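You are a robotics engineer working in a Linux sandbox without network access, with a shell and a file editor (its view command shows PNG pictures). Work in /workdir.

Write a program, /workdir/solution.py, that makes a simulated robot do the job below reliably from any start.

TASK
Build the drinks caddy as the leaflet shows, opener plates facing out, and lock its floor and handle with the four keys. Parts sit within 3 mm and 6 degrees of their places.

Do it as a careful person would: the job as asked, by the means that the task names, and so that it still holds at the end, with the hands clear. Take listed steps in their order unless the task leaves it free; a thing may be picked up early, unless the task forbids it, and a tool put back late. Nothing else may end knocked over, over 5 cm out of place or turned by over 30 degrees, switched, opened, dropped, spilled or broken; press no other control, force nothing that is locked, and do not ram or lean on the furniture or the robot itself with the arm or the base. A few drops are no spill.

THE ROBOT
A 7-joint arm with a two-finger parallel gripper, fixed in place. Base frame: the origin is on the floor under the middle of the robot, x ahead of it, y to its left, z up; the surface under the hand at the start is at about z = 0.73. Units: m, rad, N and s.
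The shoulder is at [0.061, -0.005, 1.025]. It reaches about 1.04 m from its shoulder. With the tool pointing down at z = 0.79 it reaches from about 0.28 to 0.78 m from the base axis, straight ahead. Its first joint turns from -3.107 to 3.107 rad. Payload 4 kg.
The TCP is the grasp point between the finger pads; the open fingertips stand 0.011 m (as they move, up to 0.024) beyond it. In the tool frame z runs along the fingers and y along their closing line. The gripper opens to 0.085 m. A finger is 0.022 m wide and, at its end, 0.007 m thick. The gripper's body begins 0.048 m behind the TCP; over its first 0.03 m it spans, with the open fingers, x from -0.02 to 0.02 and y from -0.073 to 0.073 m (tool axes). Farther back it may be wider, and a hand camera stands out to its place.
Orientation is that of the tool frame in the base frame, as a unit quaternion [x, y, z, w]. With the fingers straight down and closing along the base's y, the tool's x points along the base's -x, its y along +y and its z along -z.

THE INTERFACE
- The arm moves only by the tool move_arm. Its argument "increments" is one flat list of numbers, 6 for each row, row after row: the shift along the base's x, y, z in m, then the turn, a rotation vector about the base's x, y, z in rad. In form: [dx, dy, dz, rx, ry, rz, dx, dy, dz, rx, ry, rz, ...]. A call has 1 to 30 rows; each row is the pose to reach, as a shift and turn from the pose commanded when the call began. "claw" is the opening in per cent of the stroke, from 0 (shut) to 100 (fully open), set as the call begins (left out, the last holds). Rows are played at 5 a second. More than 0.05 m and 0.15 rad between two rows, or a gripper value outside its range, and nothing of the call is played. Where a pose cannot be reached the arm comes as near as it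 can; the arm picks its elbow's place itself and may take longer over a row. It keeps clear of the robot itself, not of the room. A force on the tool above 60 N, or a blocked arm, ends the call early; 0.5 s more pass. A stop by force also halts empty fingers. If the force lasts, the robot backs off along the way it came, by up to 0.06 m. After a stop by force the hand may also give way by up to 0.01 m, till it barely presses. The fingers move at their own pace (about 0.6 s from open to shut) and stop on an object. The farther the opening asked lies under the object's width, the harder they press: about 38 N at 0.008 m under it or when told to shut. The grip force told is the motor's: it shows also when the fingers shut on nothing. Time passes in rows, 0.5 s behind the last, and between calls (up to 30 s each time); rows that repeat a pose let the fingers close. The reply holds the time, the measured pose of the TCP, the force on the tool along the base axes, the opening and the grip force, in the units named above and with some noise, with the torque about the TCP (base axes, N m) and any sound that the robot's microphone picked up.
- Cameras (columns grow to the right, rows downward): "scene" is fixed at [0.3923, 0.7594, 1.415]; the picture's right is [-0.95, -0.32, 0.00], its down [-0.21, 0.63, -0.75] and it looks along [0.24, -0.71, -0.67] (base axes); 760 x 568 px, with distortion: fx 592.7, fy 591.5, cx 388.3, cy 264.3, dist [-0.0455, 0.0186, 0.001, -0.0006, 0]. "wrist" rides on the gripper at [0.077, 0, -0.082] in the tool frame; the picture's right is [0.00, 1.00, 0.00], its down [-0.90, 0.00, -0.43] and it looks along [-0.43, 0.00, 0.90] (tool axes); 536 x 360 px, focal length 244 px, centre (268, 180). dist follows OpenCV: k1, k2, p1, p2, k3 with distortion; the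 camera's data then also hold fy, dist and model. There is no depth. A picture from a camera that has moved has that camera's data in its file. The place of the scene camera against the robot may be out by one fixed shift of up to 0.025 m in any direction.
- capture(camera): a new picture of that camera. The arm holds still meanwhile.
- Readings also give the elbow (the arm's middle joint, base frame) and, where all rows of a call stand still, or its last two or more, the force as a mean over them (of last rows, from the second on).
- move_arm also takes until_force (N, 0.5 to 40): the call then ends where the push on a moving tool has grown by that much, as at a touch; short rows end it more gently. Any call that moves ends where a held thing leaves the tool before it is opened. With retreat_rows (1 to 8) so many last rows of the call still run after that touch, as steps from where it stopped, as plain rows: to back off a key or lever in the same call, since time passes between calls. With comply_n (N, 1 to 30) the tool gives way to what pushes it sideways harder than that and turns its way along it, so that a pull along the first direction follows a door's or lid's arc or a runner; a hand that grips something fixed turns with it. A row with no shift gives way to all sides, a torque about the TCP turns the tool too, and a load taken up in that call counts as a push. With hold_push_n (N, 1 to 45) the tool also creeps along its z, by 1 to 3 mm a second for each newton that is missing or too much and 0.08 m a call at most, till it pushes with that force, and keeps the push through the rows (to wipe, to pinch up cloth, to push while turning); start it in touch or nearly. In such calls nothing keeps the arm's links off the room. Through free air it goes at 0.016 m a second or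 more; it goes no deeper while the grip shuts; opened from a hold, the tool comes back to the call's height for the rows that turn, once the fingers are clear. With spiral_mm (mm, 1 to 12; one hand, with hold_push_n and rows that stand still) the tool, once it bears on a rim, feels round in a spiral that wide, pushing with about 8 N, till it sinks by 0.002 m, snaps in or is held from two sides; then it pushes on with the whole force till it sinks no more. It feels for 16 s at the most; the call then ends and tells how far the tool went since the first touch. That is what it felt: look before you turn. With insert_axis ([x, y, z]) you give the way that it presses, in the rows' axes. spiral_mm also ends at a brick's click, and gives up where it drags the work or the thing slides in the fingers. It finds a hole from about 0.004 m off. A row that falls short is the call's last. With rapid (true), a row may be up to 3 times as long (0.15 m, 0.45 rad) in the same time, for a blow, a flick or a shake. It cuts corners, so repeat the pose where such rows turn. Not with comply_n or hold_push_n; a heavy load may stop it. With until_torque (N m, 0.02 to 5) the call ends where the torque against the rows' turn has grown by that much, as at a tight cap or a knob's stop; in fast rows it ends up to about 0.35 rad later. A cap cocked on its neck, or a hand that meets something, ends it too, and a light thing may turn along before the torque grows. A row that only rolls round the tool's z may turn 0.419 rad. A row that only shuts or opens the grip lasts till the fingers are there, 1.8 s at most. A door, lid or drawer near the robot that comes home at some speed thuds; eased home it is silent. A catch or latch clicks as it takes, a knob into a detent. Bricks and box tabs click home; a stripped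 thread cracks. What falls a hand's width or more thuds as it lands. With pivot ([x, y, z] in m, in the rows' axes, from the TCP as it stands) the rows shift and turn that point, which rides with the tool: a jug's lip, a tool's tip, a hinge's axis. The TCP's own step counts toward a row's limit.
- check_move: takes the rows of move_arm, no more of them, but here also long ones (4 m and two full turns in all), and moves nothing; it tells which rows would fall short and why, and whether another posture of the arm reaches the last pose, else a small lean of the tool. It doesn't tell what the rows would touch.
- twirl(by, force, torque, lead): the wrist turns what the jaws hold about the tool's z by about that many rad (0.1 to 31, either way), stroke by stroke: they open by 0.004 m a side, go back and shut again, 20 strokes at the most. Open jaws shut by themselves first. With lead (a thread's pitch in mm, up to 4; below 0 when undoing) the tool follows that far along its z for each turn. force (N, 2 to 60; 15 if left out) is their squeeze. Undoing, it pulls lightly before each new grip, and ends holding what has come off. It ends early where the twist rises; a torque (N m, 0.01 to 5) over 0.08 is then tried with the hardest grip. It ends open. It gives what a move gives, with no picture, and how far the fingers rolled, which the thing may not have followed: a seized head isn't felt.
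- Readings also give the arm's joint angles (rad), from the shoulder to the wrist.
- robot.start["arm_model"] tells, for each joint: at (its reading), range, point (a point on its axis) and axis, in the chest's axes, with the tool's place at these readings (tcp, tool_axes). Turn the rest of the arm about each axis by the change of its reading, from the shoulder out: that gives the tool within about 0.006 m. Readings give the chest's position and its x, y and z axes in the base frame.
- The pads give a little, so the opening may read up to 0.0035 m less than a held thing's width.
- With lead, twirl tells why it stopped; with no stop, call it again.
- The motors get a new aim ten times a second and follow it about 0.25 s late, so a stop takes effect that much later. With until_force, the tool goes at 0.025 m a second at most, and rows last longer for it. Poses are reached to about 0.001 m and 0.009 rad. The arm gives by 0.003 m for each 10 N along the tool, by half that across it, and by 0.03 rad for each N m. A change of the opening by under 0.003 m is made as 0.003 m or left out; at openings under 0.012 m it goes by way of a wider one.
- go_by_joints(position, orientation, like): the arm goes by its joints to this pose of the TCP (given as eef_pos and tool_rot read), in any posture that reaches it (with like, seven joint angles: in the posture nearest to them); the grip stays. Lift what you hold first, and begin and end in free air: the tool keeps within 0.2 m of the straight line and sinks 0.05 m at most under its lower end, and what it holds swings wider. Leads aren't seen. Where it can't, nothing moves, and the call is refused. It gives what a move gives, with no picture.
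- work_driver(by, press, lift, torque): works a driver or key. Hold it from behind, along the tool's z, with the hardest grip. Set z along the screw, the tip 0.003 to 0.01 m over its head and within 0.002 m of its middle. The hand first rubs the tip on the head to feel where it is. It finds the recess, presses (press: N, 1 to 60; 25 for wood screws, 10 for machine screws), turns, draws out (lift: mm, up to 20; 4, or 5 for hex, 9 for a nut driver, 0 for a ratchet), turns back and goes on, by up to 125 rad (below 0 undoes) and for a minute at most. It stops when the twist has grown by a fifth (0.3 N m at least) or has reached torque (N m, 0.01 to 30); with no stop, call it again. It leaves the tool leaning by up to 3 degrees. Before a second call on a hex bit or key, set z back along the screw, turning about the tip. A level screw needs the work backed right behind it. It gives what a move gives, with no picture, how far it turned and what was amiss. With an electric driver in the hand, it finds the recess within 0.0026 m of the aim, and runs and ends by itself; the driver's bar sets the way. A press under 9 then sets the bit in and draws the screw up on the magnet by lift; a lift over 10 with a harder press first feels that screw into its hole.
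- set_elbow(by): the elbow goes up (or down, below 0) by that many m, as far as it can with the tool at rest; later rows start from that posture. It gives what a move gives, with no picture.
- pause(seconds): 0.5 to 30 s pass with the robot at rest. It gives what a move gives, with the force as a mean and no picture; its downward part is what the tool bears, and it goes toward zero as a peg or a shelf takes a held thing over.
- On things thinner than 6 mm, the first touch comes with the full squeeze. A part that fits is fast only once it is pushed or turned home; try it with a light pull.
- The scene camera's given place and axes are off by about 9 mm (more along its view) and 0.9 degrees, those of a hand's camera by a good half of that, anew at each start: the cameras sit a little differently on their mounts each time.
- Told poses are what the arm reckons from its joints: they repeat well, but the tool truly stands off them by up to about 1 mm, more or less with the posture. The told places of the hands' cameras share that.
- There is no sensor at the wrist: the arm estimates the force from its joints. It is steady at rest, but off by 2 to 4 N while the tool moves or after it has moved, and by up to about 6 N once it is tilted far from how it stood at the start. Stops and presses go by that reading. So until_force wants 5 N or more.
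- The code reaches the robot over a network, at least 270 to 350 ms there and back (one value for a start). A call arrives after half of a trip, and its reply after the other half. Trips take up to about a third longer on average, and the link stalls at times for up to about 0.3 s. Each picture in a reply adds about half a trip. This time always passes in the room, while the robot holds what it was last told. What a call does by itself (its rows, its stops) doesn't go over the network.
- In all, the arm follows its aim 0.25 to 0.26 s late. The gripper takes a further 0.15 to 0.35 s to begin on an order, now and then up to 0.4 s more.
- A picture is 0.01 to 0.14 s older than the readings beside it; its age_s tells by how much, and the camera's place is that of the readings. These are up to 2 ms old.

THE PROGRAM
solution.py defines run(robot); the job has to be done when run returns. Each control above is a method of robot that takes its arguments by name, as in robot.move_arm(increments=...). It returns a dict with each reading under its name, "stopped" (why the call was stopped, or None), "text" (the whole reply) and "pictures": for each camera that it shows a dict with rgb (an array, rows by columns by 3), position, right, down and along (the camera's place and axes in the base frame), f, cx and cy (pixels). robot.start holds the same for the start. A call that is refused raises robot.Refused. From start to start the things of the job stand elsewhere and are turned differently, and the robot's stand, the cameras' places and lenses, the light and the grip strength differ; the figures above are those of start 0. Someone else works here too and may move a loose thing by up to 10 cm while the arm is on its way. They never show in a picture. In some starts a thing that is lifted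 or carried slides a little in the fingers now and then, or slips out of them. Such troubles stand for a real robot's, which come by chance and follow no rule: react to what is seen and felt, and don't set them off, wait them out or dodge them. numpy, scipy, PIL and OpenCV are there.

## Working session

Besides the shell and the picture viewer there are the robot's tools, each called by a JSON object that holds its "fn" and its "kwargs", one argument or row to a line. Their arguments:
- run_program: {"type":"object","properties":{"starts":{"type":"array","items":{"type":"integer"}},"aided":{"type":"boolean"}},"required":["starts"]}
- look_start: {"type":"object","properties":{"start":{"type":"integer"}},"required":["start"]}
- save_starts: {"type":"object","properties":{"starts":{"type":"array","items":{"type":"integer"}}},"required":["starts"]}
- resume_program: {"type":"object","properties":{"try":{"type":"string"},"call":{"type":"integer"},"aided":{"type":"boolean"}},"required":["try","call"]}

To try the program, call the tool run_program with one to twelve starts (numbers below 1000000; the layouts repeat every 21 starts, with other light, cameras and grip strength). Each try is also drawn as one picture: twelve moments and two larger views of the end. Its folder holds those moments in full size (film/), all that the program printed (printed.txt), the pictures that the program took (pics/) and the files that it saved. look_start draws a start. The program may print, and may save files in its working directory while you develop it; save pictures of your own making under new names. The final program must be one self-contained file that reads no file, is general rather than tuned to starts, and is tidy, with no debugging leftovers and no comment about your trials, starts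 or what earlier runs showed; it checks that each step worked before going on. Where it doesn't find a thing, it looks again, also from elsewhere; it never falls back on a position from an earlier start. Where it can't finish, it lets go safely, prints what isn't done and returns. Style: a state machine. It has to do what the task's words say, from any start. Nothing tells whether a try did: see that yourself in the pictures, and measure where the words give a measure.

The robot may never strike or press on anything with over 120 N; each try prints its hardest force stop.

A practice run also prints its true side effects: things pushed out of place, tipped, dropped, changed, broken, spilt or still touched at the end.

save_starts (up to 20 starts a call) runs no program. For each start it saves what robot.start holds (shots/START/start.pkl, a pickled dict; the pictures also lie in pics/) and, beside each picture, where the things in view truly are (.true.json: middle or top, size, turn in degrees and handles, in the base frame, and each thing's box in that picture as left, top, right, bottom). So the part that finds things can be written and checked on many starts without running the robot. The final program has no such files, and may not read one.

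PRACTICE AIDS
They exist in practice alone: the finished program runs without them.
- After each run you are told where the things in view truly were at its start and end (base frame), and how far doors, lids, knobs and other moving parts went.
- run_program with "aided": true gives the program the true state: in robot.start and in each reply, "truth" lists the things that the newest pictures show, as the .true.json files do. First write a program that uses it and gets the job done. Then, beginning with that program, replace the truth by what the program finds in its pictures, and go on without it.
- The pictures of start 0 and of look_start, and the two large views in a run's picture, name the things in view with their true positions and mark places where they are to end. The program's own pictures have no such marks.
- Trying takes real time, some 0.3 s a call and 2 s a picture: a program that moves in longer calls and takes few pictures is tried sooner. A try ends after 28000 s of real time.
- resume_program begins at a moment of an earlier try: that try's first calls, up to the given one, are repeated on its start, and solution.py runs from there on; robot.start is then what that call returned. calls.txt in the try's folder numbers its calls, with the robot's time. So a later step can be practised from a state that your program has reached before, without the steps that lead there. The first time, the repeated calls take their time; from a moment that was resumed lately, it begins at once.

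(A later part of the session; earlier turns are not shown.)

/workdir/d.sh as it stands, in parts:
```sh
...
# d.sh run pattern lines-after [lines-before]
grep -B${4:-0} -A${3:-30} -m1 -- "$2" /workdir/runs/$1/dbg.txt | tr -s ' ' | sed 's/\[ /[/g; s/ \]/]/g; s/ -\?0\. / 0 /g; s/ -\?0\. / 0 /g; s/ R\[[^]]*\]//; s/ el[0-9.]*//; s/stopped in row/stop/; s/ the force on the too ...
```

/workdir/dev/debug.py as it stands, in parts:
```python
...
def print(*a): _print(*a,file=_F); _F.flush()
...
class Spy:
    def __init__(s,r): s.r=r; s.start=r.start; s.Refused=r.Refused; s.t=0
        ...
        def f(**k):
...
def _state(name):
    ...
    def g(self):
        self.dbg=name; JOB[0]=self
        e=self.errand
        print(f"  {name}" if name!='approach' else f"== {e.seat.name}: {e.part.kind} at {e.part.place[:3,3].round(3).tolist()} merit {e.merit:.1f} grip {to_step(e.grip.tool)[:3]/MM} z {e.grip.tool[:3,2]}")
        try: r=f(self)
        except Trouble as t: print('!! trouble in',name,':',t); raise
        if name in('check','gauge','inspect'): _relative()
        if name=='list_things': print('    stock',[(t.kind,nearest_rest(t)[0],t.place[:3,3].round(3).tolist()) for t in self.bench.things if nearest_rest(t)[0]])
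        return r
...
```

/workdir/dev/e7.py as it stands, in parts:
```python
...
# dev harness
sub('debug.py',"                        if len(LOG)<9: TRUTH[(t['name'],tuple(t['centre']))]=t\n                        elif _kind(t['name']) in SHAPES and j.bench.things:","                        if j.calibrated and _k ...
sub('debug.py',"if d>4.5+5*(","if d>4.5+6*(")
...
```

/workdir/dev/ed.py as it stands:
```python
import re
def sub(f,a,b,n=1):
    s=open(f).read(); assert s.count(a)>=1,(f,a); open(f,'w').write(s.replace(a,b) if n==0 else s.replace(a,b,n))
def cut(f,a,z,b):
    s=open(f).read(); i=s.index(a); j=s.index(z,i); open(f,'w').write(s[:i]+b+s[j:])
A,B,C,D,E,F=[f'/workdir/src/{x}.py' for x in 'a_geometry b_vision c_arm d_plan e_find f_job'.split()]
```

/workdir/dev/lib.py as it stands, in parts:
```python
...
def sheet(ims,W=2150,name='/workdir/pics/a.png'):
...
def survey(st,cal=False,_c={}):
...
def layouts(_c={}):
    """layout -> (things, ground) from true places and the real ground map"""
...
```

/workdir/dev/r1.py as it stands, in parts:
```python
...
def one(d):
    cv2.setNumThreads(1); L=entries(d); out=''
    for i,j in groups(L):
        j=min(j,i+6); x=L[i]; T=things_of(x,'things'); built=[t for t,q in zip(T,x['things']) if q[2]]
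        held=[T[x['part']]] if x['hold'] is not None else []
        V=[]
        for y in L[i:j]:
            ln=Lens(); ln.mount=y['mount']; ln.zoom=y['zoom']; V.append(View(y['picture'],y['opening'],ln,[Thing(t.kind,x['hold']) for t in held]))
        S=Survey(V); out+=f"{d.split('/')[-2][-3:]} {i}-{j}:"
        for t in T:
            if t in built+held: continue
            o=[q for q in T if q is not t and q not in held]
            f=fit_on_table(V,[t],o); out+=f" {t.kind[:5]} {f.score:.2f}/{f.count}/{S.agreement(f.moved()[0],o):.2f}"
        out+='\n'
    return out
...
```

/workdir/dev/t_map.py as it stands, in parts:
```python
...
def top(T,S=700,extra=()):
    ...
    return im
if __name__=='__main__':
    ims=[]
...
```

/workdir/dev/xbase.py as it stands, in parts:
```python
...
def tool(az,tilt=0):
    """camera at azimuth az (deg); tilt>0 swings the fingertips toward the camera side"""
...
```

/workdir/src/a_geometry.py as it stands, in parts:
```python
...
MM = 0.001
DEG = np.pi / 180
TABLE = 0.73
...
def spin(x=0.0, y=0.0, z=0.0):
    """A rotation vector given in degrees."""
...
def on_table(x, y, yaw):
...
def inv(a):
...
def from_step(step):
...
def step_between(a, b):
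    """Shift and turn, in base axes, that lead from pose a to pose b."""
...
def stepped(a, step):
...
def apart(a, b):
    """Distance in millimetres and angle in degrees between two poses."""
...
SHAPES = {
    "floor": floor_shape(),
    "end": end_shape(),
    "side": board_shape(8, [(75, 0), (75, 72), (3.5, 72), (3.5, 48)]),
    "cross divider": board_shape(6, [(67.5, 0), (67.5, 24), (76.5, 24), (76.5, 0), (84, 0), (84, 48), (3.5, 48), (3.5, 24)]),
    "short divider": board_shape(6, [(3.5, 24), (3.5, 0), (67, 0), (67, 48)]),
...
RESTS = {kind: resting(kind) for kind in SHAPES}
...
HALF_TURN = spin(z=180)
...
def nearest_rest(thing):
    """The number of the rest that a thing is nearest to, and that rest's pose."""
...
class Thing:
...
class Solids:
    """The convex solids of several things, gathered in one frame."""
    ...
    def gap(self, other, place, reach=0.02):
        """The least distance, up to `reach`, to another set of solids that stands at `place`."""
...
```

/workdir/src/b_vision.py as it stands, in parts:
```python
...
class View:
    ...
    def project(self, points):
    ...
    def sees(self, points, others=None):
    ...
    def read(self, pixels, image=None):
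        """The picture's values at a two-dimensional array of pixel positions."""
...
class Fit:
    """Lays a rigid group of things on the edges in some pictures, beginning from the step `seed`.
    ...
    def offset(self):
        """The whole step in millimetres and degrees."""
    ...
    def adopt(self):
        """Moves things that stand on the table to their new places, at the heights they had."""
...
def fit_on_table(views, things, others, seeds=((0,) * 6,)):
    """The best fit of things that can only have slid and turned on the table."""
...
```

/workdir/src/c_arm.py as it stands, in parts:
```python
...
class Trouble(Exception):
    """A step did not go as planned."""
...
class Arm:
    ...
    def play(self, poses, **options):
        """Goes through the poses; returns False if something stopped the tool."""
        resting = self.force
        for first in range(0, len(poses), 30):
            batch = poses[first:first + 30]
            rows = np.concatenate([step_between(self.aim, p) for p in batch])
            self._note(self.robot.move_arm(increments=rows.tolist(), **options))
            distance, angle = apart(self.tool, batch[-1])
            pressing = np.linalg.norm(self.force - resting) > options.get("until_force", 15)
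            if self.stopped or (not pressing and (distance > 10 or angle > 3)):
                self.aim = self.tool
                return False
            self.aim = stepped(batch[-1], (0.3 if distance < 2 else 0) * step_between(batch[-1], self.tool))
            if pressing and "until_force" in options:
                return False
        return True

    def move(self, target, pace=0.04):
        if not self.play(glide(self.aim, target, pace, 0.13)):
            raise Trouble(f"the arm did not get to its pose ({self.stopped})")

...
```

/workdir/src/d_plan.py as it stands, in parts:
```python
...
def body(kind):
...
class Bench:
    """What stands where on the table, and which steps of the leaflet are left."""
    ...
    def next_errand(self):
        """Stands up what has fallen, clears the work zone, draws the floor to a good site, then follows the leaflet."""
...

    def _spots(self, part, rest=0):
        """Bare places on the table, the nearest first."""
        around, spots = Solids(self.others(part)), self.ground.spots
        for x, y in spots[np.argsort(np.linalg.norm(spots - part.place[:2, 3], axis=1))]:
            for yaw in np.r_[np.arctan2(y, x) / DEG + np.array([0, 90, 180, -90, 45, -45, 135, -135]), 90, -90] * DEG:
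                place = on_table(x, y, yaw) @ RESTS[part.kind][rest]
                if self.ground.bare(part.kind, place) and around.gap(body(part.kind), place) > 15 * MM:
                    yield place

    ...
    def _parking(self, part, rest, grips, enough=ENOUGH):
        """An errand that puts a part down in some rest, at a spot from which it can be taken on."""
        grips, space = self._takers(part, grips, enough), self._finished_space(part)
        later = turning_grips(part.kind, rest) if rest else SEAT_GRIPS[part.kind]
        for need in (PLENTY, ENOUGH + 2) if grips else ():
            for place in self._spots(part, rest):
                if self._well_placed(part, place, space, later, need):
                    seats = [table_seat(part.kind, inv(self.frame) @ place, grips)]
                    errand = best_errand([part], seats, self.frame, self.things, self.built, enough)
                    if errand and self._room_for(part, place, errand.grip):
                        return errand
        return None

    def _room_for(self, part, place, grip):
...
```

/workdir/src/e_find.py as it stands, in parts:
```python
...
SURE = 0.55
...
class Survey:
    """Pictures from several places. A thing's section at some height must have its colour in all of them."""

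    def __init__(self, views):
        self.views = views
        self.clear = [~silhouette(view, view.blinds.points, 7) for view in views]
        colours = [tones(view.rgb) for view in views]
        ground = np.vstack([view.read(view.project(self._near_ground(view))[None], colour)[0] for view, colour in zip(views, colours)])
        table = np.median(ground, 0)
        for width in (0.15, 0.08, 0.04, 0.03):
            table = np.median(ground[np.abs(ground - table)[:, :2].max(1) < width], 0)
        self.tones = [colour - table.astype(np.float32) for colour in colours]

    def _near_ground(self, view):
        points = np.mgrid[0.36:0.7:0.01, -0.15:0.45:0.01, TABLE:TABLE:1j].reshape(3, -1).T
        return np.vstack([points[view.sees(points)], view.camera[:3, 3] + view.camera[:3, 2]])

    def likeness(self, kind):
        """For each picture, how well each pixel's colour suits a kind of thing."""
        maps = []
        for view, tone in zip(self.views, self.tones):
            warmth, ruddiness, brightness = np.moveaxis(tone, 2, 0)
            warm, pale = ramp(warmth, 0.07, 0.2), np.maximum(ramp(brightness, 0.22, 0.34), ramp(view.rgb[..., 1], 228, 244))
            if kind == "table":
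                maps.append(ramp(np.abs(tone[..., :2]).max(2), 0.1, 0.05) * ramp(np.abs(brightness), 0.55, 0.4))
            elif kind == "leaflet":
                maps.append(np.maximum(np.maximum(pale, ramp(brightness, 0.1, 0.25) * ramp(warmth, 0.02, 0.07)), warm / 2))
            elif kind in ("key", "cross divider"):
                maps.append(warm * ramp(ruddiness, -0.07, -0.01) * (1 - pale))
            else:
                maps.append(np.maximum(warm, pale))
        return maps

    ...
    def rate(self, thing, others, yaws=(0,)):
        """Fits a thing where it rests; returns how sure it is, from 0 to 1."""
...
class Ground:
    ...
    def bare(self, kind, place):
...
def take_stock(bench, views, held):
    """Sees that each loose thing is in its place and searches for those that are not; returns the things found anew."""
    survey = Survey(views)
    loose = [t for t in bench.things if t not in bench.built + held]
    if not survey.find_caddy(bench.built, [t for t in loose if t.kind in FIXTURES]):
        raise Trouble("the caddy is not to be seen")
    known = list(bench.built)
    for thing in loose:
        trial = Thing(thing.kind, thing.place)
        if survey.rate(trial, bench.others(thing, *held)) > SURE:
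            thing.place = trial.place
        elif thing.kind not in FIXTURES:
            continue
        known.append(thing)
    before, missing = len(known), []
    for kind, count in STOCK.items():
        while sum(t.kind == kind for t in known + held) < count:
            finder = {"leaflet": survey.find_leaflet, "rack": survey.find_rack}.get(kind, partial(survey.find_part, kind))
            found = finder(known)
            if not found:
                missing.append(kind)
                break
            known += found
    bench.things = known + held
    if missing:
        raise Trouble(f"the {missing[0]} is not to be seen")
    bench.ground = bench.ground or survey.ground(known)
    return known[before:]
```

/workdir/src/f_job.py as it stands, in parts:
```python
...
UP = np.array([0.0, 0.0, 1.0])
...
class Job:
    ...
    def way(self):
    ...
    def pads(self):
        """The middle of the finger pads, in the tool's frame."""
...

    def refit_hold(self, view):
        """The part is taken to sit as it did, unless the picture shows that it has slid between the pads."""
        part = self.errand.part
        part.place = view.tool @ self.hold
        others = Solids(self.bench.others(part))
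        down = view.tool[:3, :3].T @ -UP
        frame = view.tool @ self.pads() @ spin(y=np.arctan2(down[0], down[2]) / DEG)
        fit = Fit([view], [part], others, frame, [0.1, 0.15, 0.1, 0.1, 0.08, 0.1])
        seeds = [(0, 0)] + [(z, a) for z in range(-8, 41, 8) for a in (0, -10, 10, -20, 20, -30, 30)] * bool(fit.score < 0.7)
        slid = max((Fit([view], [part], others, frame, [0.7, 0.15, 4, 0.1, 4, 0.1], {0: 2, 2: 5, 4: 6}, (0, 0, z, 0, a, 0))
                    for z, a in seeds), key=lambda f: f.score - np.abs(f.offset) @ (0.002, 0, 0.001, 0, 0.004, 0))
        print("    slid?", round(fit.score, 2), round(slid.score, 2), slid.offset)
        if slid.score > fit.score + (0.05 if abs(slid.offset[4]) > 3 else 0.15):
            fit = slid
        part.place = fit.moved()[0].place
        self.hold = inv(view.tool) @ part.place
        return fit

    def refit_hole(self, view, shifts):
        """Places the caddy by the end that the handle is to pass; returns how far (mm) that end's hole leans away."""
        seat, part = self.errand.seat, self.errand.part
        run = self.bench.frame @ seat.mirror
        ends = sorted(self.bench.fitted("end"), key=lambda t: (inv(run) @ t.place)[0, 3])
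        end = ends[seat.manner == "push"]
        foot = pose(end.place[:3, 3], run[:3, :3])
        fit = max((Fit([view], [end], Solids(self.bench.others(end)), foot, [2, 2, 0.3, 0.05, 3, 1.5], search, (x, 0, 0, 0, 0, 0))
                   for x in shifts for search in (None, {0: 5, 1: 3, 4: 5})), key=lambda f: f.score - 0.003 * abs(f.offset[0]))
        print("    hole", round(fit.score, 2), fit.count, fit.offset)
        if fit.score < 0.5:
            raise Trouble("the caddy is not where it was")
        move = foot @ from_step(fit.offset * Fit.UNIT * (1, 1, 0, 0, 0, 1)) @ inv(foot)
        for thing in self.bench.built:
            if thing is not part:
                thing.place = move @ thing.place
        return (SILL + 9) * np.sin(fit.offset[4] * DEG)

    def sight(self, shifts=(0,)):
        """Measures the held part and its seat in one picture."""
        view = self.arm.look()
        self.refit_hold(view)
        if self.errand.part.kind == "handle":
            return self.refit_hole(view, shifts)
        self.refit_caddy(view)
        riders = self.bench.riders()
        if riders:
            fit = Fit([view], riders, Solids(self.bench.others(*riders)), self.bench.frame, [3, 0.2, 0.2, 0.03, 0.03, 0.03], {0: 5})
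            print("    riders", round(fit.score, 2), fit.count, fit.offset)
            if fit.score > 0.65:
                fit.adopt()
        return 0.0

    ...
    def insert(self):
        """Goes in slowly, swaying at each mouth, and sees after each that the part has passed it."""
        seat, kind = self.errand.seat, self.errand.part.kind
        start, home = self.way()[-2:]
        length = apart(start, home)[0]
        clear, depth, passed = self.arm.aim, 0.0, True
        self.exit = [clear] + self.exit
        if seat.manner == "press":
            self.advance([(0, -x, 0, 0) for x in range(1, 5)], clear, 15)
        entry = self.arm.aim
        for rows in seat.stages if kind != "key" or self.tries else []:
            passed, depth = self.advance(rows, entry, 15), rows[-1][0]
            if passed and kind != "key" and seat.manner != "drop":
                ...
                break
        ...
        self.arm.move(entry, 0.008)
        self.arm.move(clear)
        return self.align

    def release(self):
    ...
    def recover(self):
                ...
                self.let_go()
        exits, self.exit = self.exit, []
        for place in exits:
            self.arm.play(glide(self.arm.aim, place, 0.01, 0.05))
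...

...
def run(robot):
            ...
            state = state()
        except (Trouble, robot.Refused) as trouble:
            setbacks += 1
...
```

View /workdir/pics/a.png

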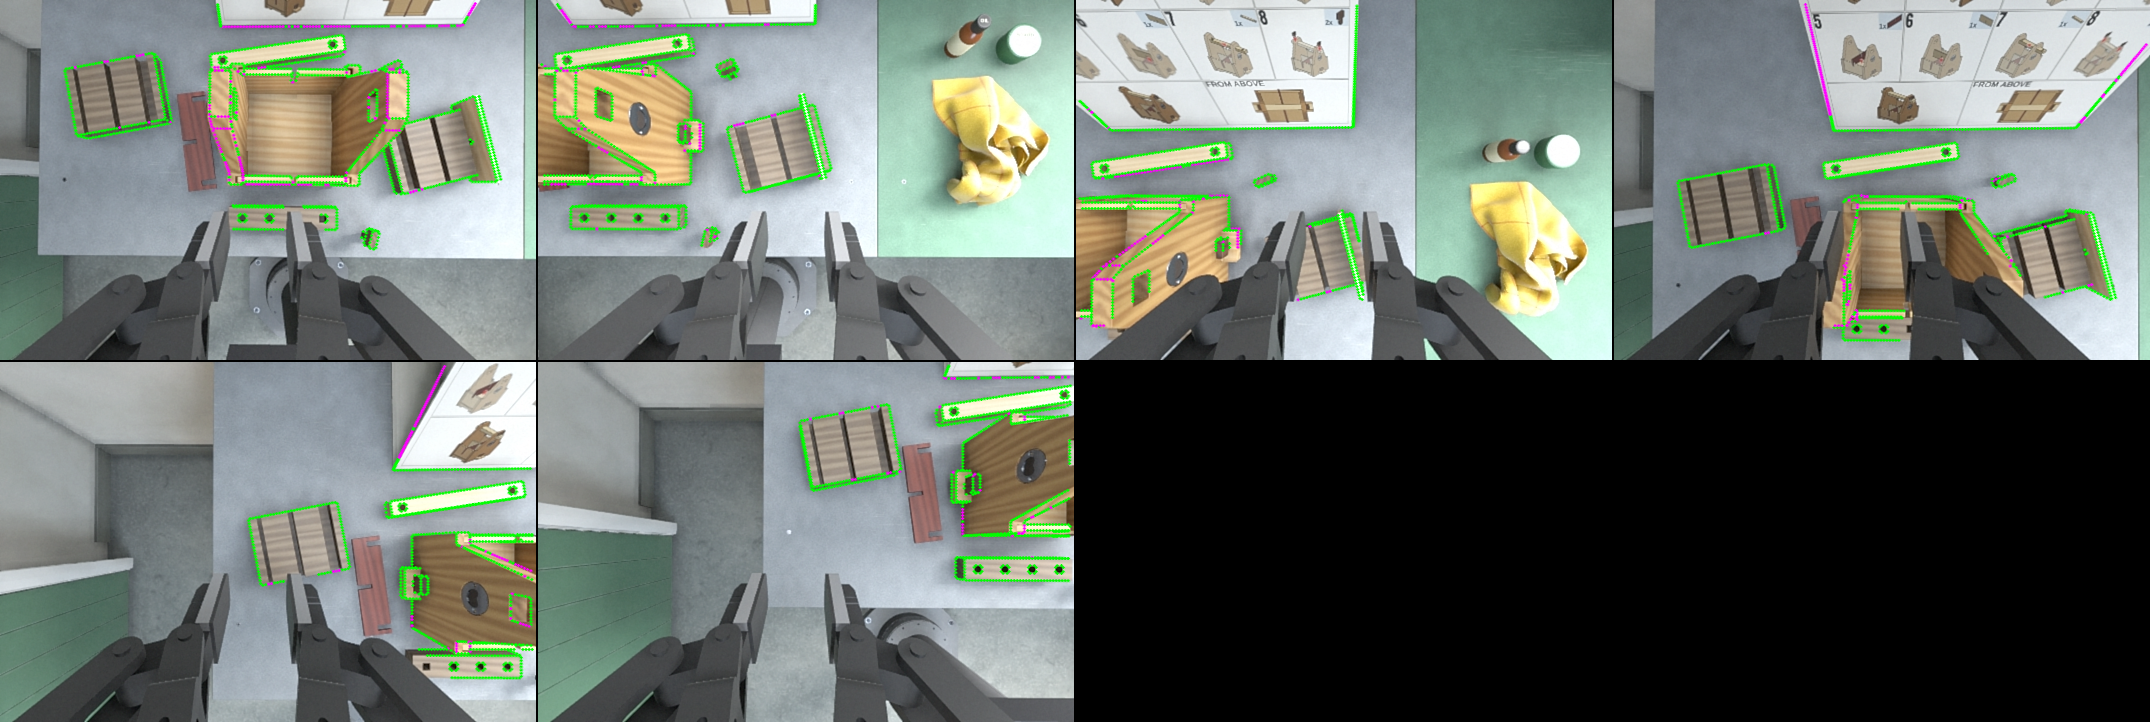

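```bash
cd /workdir/dev; cat > e9.py <<'E'
from ed import *
# 1 guarded calls keep their command
cut(C,'            distance, angle = apart(self.tool, batch[-1])\n','\n    def move(self','''            distance, angle = apart(self.tool, batch[-1])
            guarded = "until_force" in options
            pressing = np.linalg.norm(self.force - resting) > options.get("until_force", 15) or (guarded and distance > 6)
            if self.stopped or (not pressing and (distance > 10 or angle > 3)):
                self.aim = self.tool
                return False
            self.aim = stepped(batch[-1], (0.3 if distance < 2 else 0) * step_between(batch[-1], self.tool))
            if pressing and guarded:
                return False
        return True
''')
# 2
sub(F,'''        exits, self.exit = self.exit, []
''','''        exits, self.exit, self.tries = self.exit, [], 0
''')
# 3
cut(F,'    def refit_hold(self, view):','    def refit_hole(','''    def refit_hold(self, view):
        """The part is taken to sit as it did, unless the picture shows that it has slid between the pads.

        A key slides straight down; a board that is held off its middle also tips toward its heavy end."""
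        part = self.errand.part
        part.place = view.tool @ self.hold
        others, tips = Solids(self.bench.others(part)), part.kind != "key"
        down = view.tool[:3, :3].T @ -UP
        frame = view.tool @ self.pads() @ spin(y=np.arctan2(down[0], down[2]) / DEG)
        fit = Fit([view], [part], others, frame, [0.1, 0.15, 0.1, 0.1, 0.08, 0.1])
        seeds = [(0, 0)]
        if fit.score < 0.7:
            seeds += [(z, angle) for z in range(-8, 41, 8) for angle in (range(-30, 31, 10) if tips else [0])]
        prior, search = [0.8, 0.15, 4, 0.1, 4 if tips else 0.08, 0.1], {0: 2, 2: 5, 4: 6} if tips else {0: 2.5, 2: 5}
        slid = max((Fit([view], [part], others, frame, prior, search, (0, 0, z, 0, angle, 0)) for z, angle in seeds),
                   key=lambda f: f.score - np.abs(f.offset) @ (0.002, 0, 0.001, 0, 0.004, 0))
        print("    slid?", round(fit.score, 2), round(slid.score, 2), slid.offset)
        if slid.score > fit.score + (0.05 if slid.offset[4] > 3 else 0.15) and (tips or abs(slid.offset[2]) > 2):
            fit = slid
        part.place = frame @ from_step(fit.offset * Fit.UNIT * (tips, 1, 1, 1, 1, 1)) @ inv(frame) @ part.place
        self.hold = inv(view.tool) @ part.place
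        return fit

''')
# 4
sub(F,"if fit.score > 0.65:\n                fit.adopt()","if fit.score > 0.65 and abs(fit.offset[0]) > 3:\n                fit.adopt()")
# 5
sub(F,'''        self.arm.move(clear)
        return self.align
''','''        self.arm.move(clear)
        return self.reseat if self.tries % 3 == (1 if seat.manner == "drop" else 0) else self.align
''')
# 6
sub(E,'''    def __init__(self, views):
        self.views = views
''','''    def __init__(self, views, things=()):
        self.views = views
''')
cut(E,'        ground = np.vstack([view.read(','        table = np.median(ground, 0)','''        solids, points = Solids(things), np.mgrid[0.36:0.7:0.01, -0.15:0.45:0.01, TABLE:TABLE:1j].reshape(3, -1).T
        ground = np.vstack([view.read(view.project(points)[None], colour)[0][view.sees(points, solids)]
                            for view, colour in zip(views, colours)])
''')
cut(E,'    def _near_ground(','    def likeness(','')
sub(E,"survey = Survey(views)\n    loose","survey = Survey(views, bench.others(*held))\n    loose")
sub(E,'''        trial = Thing(thing.kind, thing.place)
        if survey.rate(trial, bench.others(thing, *held)) > SURE:
            thing.place = trial.place
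''','''        fit = fit_on_table(views, [thing], bench.others(thing, *held))
        if fit.score > 0.72:
            fit.adopt()
''')
# 7
sub(D,'''    def _spots(self, part, rest=0):
        """Bare places on the table, the nearest first."""''','''    def _spots(self, part, rest=0, room=15):
        """Bare places on the table with `room` millimetres all round, the nearest first."""''')
sub(D,"around.gap(body(part.kind), place) > 15 * MM:","around.gap(body(part.kind), place, room * MM) >= room * MM:")
sub(D,'''        for place in self._spots(part, rest):
            if all(self._room_for(part, place, grip) for grip in grips):
                return place
''','''        for room in (50, 30, 15):
            for place in self._spots(part, rest, room):
                if all(self._room_for(part, place, grip) for grip in grips):
                    return place
''')
sub(F,"except (Trouble, robot.Refused) as trouble:","except Exception as trouble:")
s=open('debug.py').read()
s=s.replace("        except Trouble as t: print('!! trouble in',name,':',t); raise\n","        except Trouble as t: print('!! trouble in',name,':',t); raise\n        except Exception: print('!! CRASH',traceback.format_exc()); raise\n")
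open('debug.py','w').write(s)
E
python e9.py; sed -i 's/S=Survey(V);/S=Survey(V,[t for t in T if t not in held]);/' r1.py; OMP_NUM_THREADS=1 python r1.py | grep -E "^13[35]"
```

```text
133 63-69: leafl .84/662/.74 rack .96/484/.95 rack .94/511/.94 key b .98/641/.93 key .93/121/.77 key .93/57/.75
135 58-64: leafl .87/753/.73 rack .95/542/.93 short .99/297/.55 rack .92/344/.96 handl .97/921/.96 key b .99/579/.92 key .95/92/.74 key .93/49/.72
```

```bash
cd /workdir/dev; cat > t_drop.py <<'E'
from lib import *
from t_map import top
import sys,os
KINDS=os.environ.get('K','key').split(',')
def trial(seed):
    rng=np.random.default_rng(seed); lay=seed%20; T,G=layouts()[lay]
    b=Bench(); fl=[t for t in T if t.kind=='floor'][0]
    if fl.place[1,0]<0: fl.place=fl.place@HALF_TURN
    b.things=T; b.built=[fl]; b.ground=G; out=[]; t0=time.time(); im=None
    kind=KINDS[rng.integers(len(KINDS))]; nth=rng.integers({'key':4,'side':2}.get(kind,1)); dropped=False; ok=True
    try:
        for k in range(40):
            if not b.steps: break
            e=b.next_errand(); old=e.part.place
            new=b.frame@(e.seat.way[-1] if e.seat.manner=='drag' else e.seat.home)
            if e.part.kind==kind and e.seat.manner not in('park','push','centre') and not dropped:
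                nth-=1
                if nth<0:
                    dropped=True; S=Solids(b.others(e.part))
                    for _ in range(500):
                        u=np.clip(rng.uniform(-0.4,1),0,1); p=old[:2,3]*(1-u)+new[:2,3]*u+rng.normal(0,0.025,2)
                        r=rng.choice(*{'key':([1,2,3],None,True,[.15,.8,.05]),'handle':([0,2],None,True,[.6,.4])}.get(kind,([2],)))
                        P=on_table(*p,rng.uniform(0,6.3))@RESTS[kind][r]
                        if S.gap(body(kind),P)>0.001 and G.bare('key',on_table(*p,0)): break
                    e.part.place=P; out=[f'{e.seat.name} r{r} gap {S.gap(body(kind),P,0.1)/MM:.0f}:']; im=top(T,390,[Thing('hand',P,SHAPES[kind])]); t0=time.time(); continue
            e.part.place=new
            if e.seat.manner in('park','drag'): out.append(f"{e.seat.manner[0].upper()}:{e.part.kind[:5]}{nearest_rest(e.part)[0]}_{apart(old,e.part.place)[0]:.0f}/{e.merit:.0f}"); e.part.parkings+=1
            else:
                b.steps.pop(0)
                if e.part not in b.built: b.built.append(e.part)
        else: raise Trouble('loop')
    except Trouble as t: out.append('TROUBLE '+str(t)); ok=False
    if im is not None: cv2.putText(im,str(seed),(5,20),0,0.7,(0,0,0),2)
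    return ok,f"{seed} {' '.join(out[:7]+out[-1:]*(len(out)>7))} {time.time()-t0:.0f}s",im
if __name__=='__main__':
    from multiprocessing import Pool
    a=list(map(int,sys.argv[1:])); R=Pool(2).map(trial,range(*a) if len(a)==2 else a,1)
    for ok,s,im in R:
        if not ok or os.environ.get('V'): print(s)
    print(sum(r[0] for r in R),'of',len(R)); bad=[r[2] for r in R if not r[0] and r[2] is not None]
    if bad: sheet(bad[:15],2200)
E
time OMP_NUM_THREADS=1 V=1 python t_drop.py 0 40
```

```text
0 right handle key r2 gap 62: P:key2_27/7 P:key0_20/7 0s
1 right floor key r2 gap 24: P:key0_7/8 0s
2 right handle key r2 gap 10: P:key2_169/-0 P:key0_22/7 2s
3 right handle key r1 gap 57: P:key1_26/8 P:key0_16/8 0s
4 left handle key r2 gap 44: P:key0_13/9 0s
5 left handle key r1 gap 9: P:key1_78/-6 P:key0_14/4 P:key0_13/5 0s
6 right floor key r2 gap 38: P:key0_49/8 0s
7 right handle key r2 gap 34: P:key2_19/7 P:key0_10/7 0s
8 left handle key r2 gap 18: P:key0_12/8 0s
9 right floor key r2 gap 61: P:key2_26/7 P:key0_10/8 0s
10 right handle key r2 gap 45: P:key2_159/5 P:key0_6/9 2s
11 left floor key r1 gap 6: P:key0_86/5 1s
12 left handle key r2 gap 1: P:key2_158/-4 P:key0_10/8 1s
13 right handle key r3 gap 37: P:key2_77/8 P:key0_11/3 0s
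14 left floor key r2 gap 53: P:key2_24/7 P:key0_9/8 0s
15 right handle key r2 gap 7: P:key2_58/-1 P:key0_21/6 0s
16 left handle key r1 gap 41: P:key1_30/8 P:key0_15/8 0s
17 left handle key r2 gap 56: P:key2_18/5 P:key0_7/8 P:key0_57/6 0s
18 right handle key r3 gap 4: P:key3_64/-1 P:key2_52/7 P:key0_14/8 0s
19 left handle key r2 gap 11: P:key0_12/4 0s
20 right handle key r2 gap 50: P:key2_25/5 P:key0_20/7 0s
21 right floor key r2 gap 30: P:key2_21/7 P:key0_9/7 0s
22 right handle key r2 gap 20: P:key2_96/-0 P:key0_10/8 1s
23 left floor key r2 gap 15: P:key0_106/8 1s
24 right floor key r2 gap 45: P:key0_24/6 0s
25 left handle key r1 gap 25: P:key1_15/7 P:key0_14/7 P:key0_13/5 0s
26 right handle key r2 gap 1: TROUBLE there is no way to stand the fallen key up 0s
27 left floor key r2 gap 43: P:key0_13/7 0s
28 left handle key r1 gap 37: P:key1_27/8 P:key0_14/9 0s
29 right handle key r1 gap 23: P:key0_28/7 0s
30 left floor key r2 gap 11: P:key2_19/1 P:key0_6/8 1s
31 left handle key r2 gap 47: P:key2_29/7 P:key0_6/9 0s
32 right handle key r2 gap 1: P:key2_91/2 P:key0_19/7 0s
33 right handle key r2 gap 17: P:key2_34/5 P:key0_22/9 0s
34 left floor key r2 gap 6: P:key2_70/3 P:key0_6/9 0s
35 left floor key r1 gap 6: P:key1_61/3 P:key0_16/9 1s
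36 right floor key r2 gap 36: P:key0_10/3 0s
37 left floor key r2 gap 28: P:key0_50/7 P:key0_57/6 0s
38 left floor key r2 gap 32: P:key0_7/5 P:key0_107/3 1s
39 right handle key r2 gap 33: P:key0_38/7 0s
39 of 40
real	0m25.265s
user	0m49.417s
sys	0m0.205s
```

```bash
cd /workdir/dev; time K="side,cross divider,short divider,handle" OMP_NUM_THREADS=1 V=1 timeout 550 python t_drop.py 100 140
```

```text
100 handle's first end r0 gap 9: 0s
101 cross divider r2 gap 7: P:cross1_95/-0 P:cross0_85/7 0s
102 cross divider r2 gap 6: TROUBLE there is no way to stand the fallen cross divider up 0s
103 short divider r2 gap 5: TROUBLE there is no way to stand the fallen short divider up 0s
104 short divider r2 gap 6: P:short1_82/3 P:short0_85/7 0s
105 cross divider r2 gap 5: TROUBLE there is no way to stand the fallen cross divider up 0s
106 short divider r2 gap 5: TROUBLE there is no way to stand the fallen short divider up 0s
107 near side r2 gap 4: TROUBLE there is no way to stand the fallen side up 0s
108 near side r2 gap 4: P:side2_116/0 P:side1_82/7 P:side0_81/5 1s
109 short divider r2 gap 3: TROUBLE there is no way to stand the fallen short divider up 0s
110 short divider r2 gap 5: TROUBLE there is no way to stand the fallen short divider up 0s
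111 cross divider r2 gap 6: TROUBLE there is no way to stand the fallen cross divider up 0s
112 far side r2 gap -8: TROUBLE there is no way to stand the fallen side up 0s
113 cross divider r2 gap -6: TROUBLE there is no way to stand the fallen cross divider up 0s
114 near side r2 gap 4: P:side1_90/7 P:side0_77/6 0s
115 short divider r2 gap 6: P:short1_72/4 P:short0_72/8 0s
116 far side r2 gap -8: TROUBLE there is no way to stand the fallen side up 0s
117 near side r2 gap 4: TROUBLE there is no way to stand the fallen side up 0s
118 cross divider r2 gap 4: TROUBLE there is no way to stand the fallen cross divider up 0s
119 cross divider r2 gap 2: P:cross1_101/8 P:cross0_88/8 0s
120 cross divider r2 gap -6: TROUBLE there is no way to stand the fallen cross divider up 0s
121 cross divider r2 gap 6: P:cross1_100/1 P:cross0_87/8 0s
122 handle's first end r2 gap 5: P:handl1_99/9 P:handl0_114/9 0s
123 near side r2 gap 10: TROUBLE there is no way to stand the fallen side up 0s
124 handle's first end r0 gap 11: P:handl0_13/8 0s
125 cross divider r2 gap 4: TROUBLE there is no way to stand the fallen cross divider up 0s
126 cross divider r2 gap 22: P:cross2_106/7 P:cross1_85/9 P:cross0_84/1 0s
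127 short divider r2 gap 6: P:short1_101/4 P:short0_79/7 0s
128 short divider r2 gap 2: P:short2_167/6 P:short1_70/9 P:short0_67/8 1s
129 short divider r2 gap 4: TROUBLE there is no way to stand the fallen short divider up 0s
130 short divider r2 gap 1: P:short1_89/-1 P:short0_100/9 0s
131 cross divider r2 gap 3: P:cross2_179/-6 P:cross1_83/7 P:cross0_87/9 1s
132 handle's first end r0 gap 35: 0s
133 short divider r2 gap 5: TROUBLE there is no way to stand the fallen short divider up 0s
134 handle's first end r2 gap 24: P:handl1_102/9 P:handl0_113/9 0s
135 cross divider r2 gap 6: TROUBLE there is no way to stand the fallen cross divider up 0s
136 handle's first end r0 gap 12: 0s
137 cross divider r2 gap 6: P:cross1_92/1 P:cross0_113/7 P:key0_57/6 0s
138 short divider r2 gap -6: TROUBLE there is no way to stand the fallen short divider up 0s
139 cross divider r2 gap -6: TROUBLE there is no way to stand the fallen cross divider up 0s
19 of 40
real	0m22.306s
user	0m42.696s
sys	0m0.198s
```

View /workdir/pics/a.png

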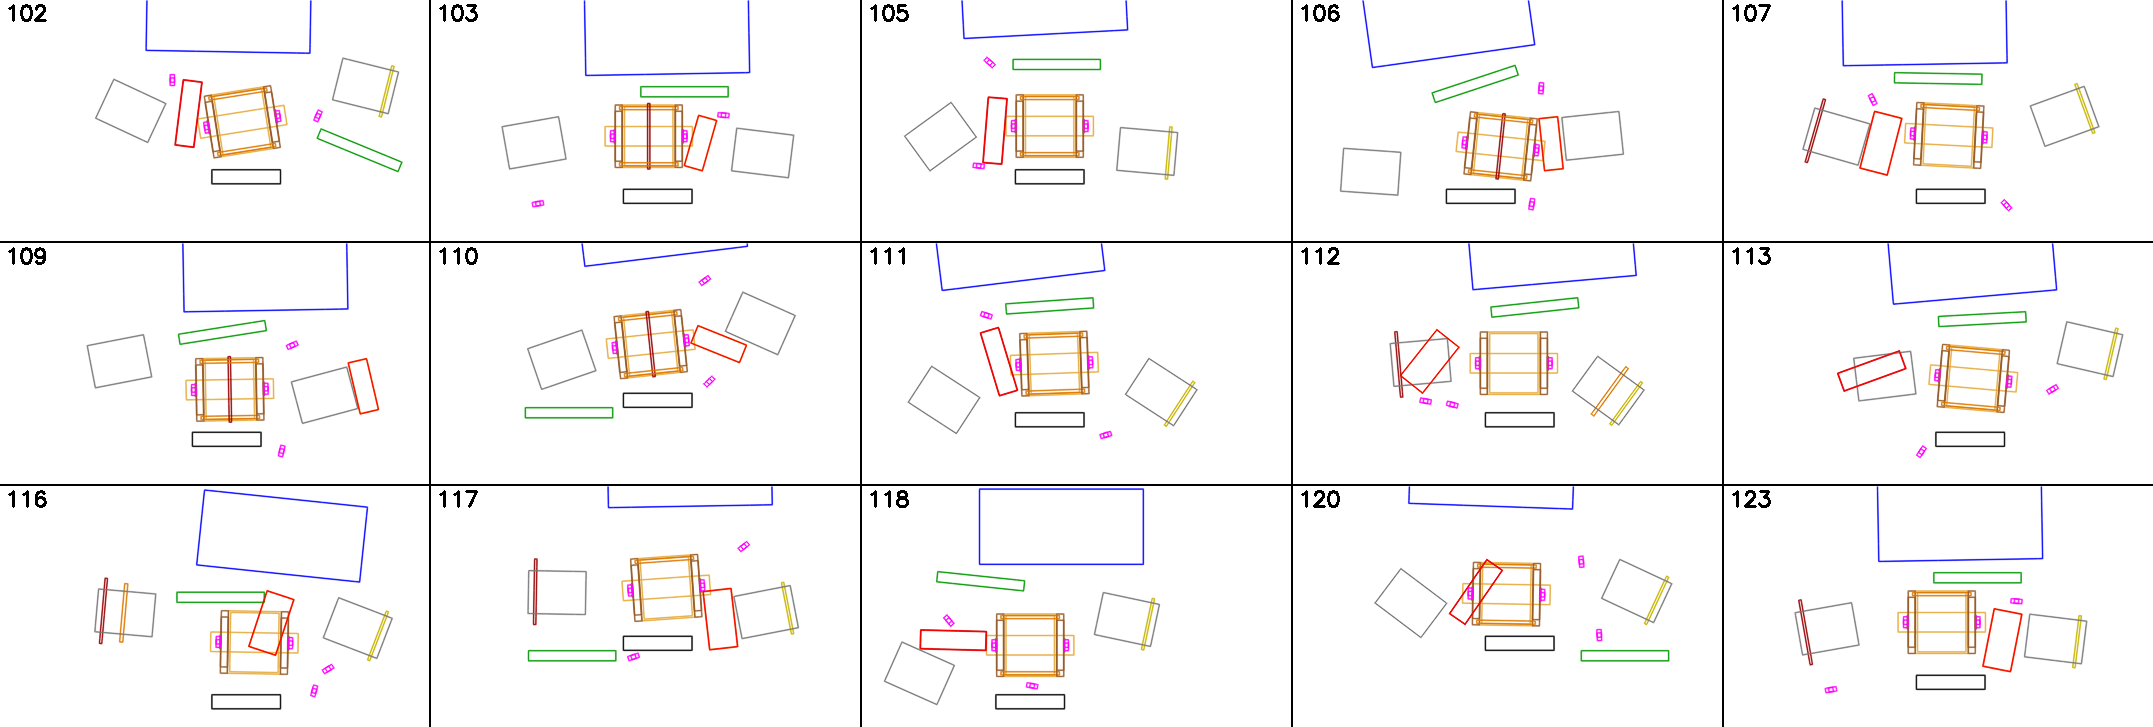

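```bash
cd /workdir; grep -l -E "left the tool|not in the fingers" runs/0*/dbg.txt | while read f; do echo "--- $f"; n=$(grep -n -m1 -E "left the tool|not in the fingers" $f | cut -d: -f1); head -$n $f | tac | sed '/^  take/q' | tac | grep -E "^    \[|^  [a-z]" | sed -E 's/ R\[.*w([0-9.]+) el[0-9.]+/ w\1/; s/ +/ /g; s/stopped in row/stop/; s/: the held.*//; s/\[[ 0-9.e+-]+\] (c0 |u12 )?->/->/' | tail -7 | tr '\n' ';' | cut -c1-520; echo; head -$n $f | grep "^==" | tail -1 | cut -c1-60;  tail -n +$n $f | grep -m1 "??"; done 2>&1 | cut -c1-520
```

```text
--- runs/011_start1/dbg.txt
 [65] 107s move 1 -> [0.5372, -0.0541, 0.955] F[0.8, -2.0, 5.7] T[-0.07, -0.22, -0.1] w17.6 el1.40 ; [66] 108s move 1 -> [0.5368, -0.0525, 0.9548] F[0.7, -2.5, 6.7] T[-0.31, -0.23, -0.09] w17.6 el1.40 ; [67] picture 17; [68] 110s move 1 -> [0.5373, -0.053, 0.9555] F[-0.5, -0.1, 5.9] T[-0.5, -0.14, -0.22] w18.1 el1.40 ; [69] 111s move 1 -> [0.537, -0.0516, 0.9555] F[0.5, -1.2, 6.1] T[-0.76, -0.19, -0.11] w18.1 el1.40 ; insert; [70] 116s move 18 [10.21 48.95 -0.09 0. 0. 0. ] u8 -> [0.5466, -0.0026, 0.9545] F[-0.9, -2

== right end: end at [0.614, -0.124, 0.738] merit 8.9 grip [
--- runs/017_start47/dbg.txt
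 [64] 112s move 8 -> [0.5048, 0.1697, 0.7843] w42.1 ; [65] 114s move 1 -> [0.5048, 0.1698, 0.7844] w28.1 ; lift; [66] 116s move 3 -> [0.5044, 0.1703, 0.8196] w28.1 ; carry; [67] 117s move 1 -> [0.5047, 0.1699, 0.8396] w28.1 ; [68] 121s move 18 -> [0.4482, 0.0886, 0.8397] w0.0 stop 18;

== key's spot on the table: key at [0.505, 0.169, 0.73] meri
--- runs/019_start64/dbg.txt
 [101] 184s move 8 -> [0.4333, 0.2929, 0.7794] w42.1 ; [102] 187s move 1 -> [0.4337, 0.2932, 0.7795] w28.1 ; lift; [103] 188s move 3 -> [0.4329, 0.2931, 0.815] w28.1 ; carry; [104] 190s move 7 -> [0.4327, 0.293, 1.0192] w28.1 ; [105] 192s move 13 -> [0.4634, 0.1865, 1.019] w0.0 stop 5;

== right floor key: key at [0.44, 0.31, 0.73] merit 5.5 grip
--- runs/022_start118/dbg.txt
 [111] 198s move 8 -> [0.4379, 0.2709, 0.7798] w42.0 ; [112] 200s move 1 -> [0.4375, 0.2708, 0.7798] w28.1 ; lift; [113] 201s move 3 -> [0.4374, 0.2708, 0.8155] w28.1 ; carry; [114] 202s move 1 -> [0.4375, 0.2702, 0.8395] w28.1 ; [115] 204s move 8 -> [0.536, 0.2133, 0.8397] w0.0 stop 6;

== left floor key: key at [0.425, 0.262, 0.73] merit 5.6 gri
    ?? tusk key is 86 mm off the model: [0.486, 0.263, 0.736] yaw -26.0 tilt 90
--- runs/022_start119/dbg.txt
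 [79] 142s move 8 -> [0.4143, -0.1411, 0.7792] w41.5 ; [80] 144s move 1 -> [0.4144, -0.1412, 0.7796] w27.9 ; lift; [81] 145s move 3 -> [0.4145, -0.1412, 0.8151] w27.9 ; carry; [82] 147s move 3 -> [0.4205, -0.1486, 0.8834] w27.9 ; [83] 149s move 26 -> [0.4339, -0.0413, 0.8977] w0.0 stop 6;

== left floor key: key at [0.42, -0.126, 0.73] merit 5.9 gri
    ?? tusk key is 145 mm off the model: [0.434, -0.032, 0.736] yaw 116.0 tilt 90
--- runs/022_start123/dbg.txt
 [330] 688s move 8 -> [0.5896, 0.4781, 0.7791] w42.0 ; [331] 690s move 1 -> [0.5896, 0.4781, 0.7789] w28.0 ; lift; [332] 692s move 3 -> [0.5898, 0.4785, 0.8131] w28.0 ; carry; [333] 694s move 7 -> [0.5486, 0.4352, 1.0056] w28.0 ; [334] 696s move 6 -> [0.5259, 0.4025, 1.0058] w0.0 stop 5;

== left handle key: key at [0.596, 0.469, 0.73] merit 6.3 gr
    ?? tusk key is 57 mm off the model: [0.536, 0.413, 0.736] yaw 112.0 tilt 90
--- runs/022_start124/dbg.txt
 take; [87] 155s move 8 -> [0.4753, -0.0505, 0.7774] w24.8 ; [88] 157s move 1 -> [0.4754, -0.0504, 0.7776] w11.2 ; lift; [89] 158s move 3 -> [0.4756, -0.0503, 0.8125] w0.0 stop 3;

== key's spot on the table: key at [0.482, -0.056, 0.73] mer
--- runs/022_start126/dbg.txt
 take; [28] 57s move 8 -> [0.8008, 0.0824, 0.7612] w38.5 ; [29] 58s move 1 -> [0.8015, 0.0824, 0.7618] w27.3 ; lift; [30] 60s move 3 -> [0.8007, 0.083, 0.7964] w0.0 stop 3;

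== handle's spot on the table: handle at [0.804, 0.083, 0.73
    ?? tusk key is 5 mm off the model: [0.621, -0.048, 0.751] yaw -50.0 tilt 0
--- runs/023_start133/dbg.txt
 take; [261] 527s move 8 -> [0.7082, 0.016, 0.7561] w38.1 ; [262] 528s move 1 -> [0.709, 0.0166, 0.757] w25.9 ; lift; [263] 530s move 3 -> [0.7085, 0.0161, 0.7908] w25.9 ; carry; [264] 532s move 8 -> [0.7017, 0.0188, 1.0165] w0.0 stop 8;

== handle's first end: handle at [0.705, 0.06, 0.73] merit 8
    ?? tusk key is 188 mm off the model: [0.395, -0.023, 0.751] yaw 131.0 tilt 0
--- runs/023_start135/dbg.txt
 [238] picture 57; [239] 459s move 1 -> [0.5664, 0.2739, 0.7834] w14.9 ; [240] 460s move 1 -> [0.5666, 0.2734, 0.7837] w6.0 ; lift; [241] 461s move 3 -> [0.5669, 0.274, 0.8189] w4.1 ; carry; [242] 462s move 8 -> [0.566, 0.2733, 0.8398] w0.0 stop 1;

== cross divider: cross divider at [0.608, 0.45, 0.738] meri
    ?? cross divider lies at [0.546, 0.267, 0.733] yaw 0.0 tilt 90
```

```bash
cd /workdir; ls; wc -l src/*; python build.py; wc -l solution.py; cd dev; OMP_NUM_THREADS=1 timeout 500 python mock.py 0 2>&1 | tail -30
```

```text
build.py
d.sh
dev
pics
runs
s.sh
shots
solution.py
src
src_old1
start0
tab.py
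   371 src/a_geometry.py
   255 src/b_vision.py
   211 src/c_arm.py
   386 src/d_plan.py
   290 src/e_find.py
   591 src/f_job.py
  2104 total
2195 lines
2195 solution.py
MOCK hand hits 87 -0.7
MOCK hand hits 88 -0.7
MOCK hand hits 88 -0.7
MOCK hand hits 88 -0.7
MOCK hand hits 88 -0.7
MOCK hand hits 110 -0.2
MOCK hand hits 111 -0.2
MOCK hand hits 111 -0.2
MOCK hand hits 111 -0.2
MOCK hand hits 111 -0.2
MOCK hand hits 136 -0.7
MOCK hand hits 160 -0.7
Done: the caddy is built and locked.

mock 0 389 calls 52 s
```

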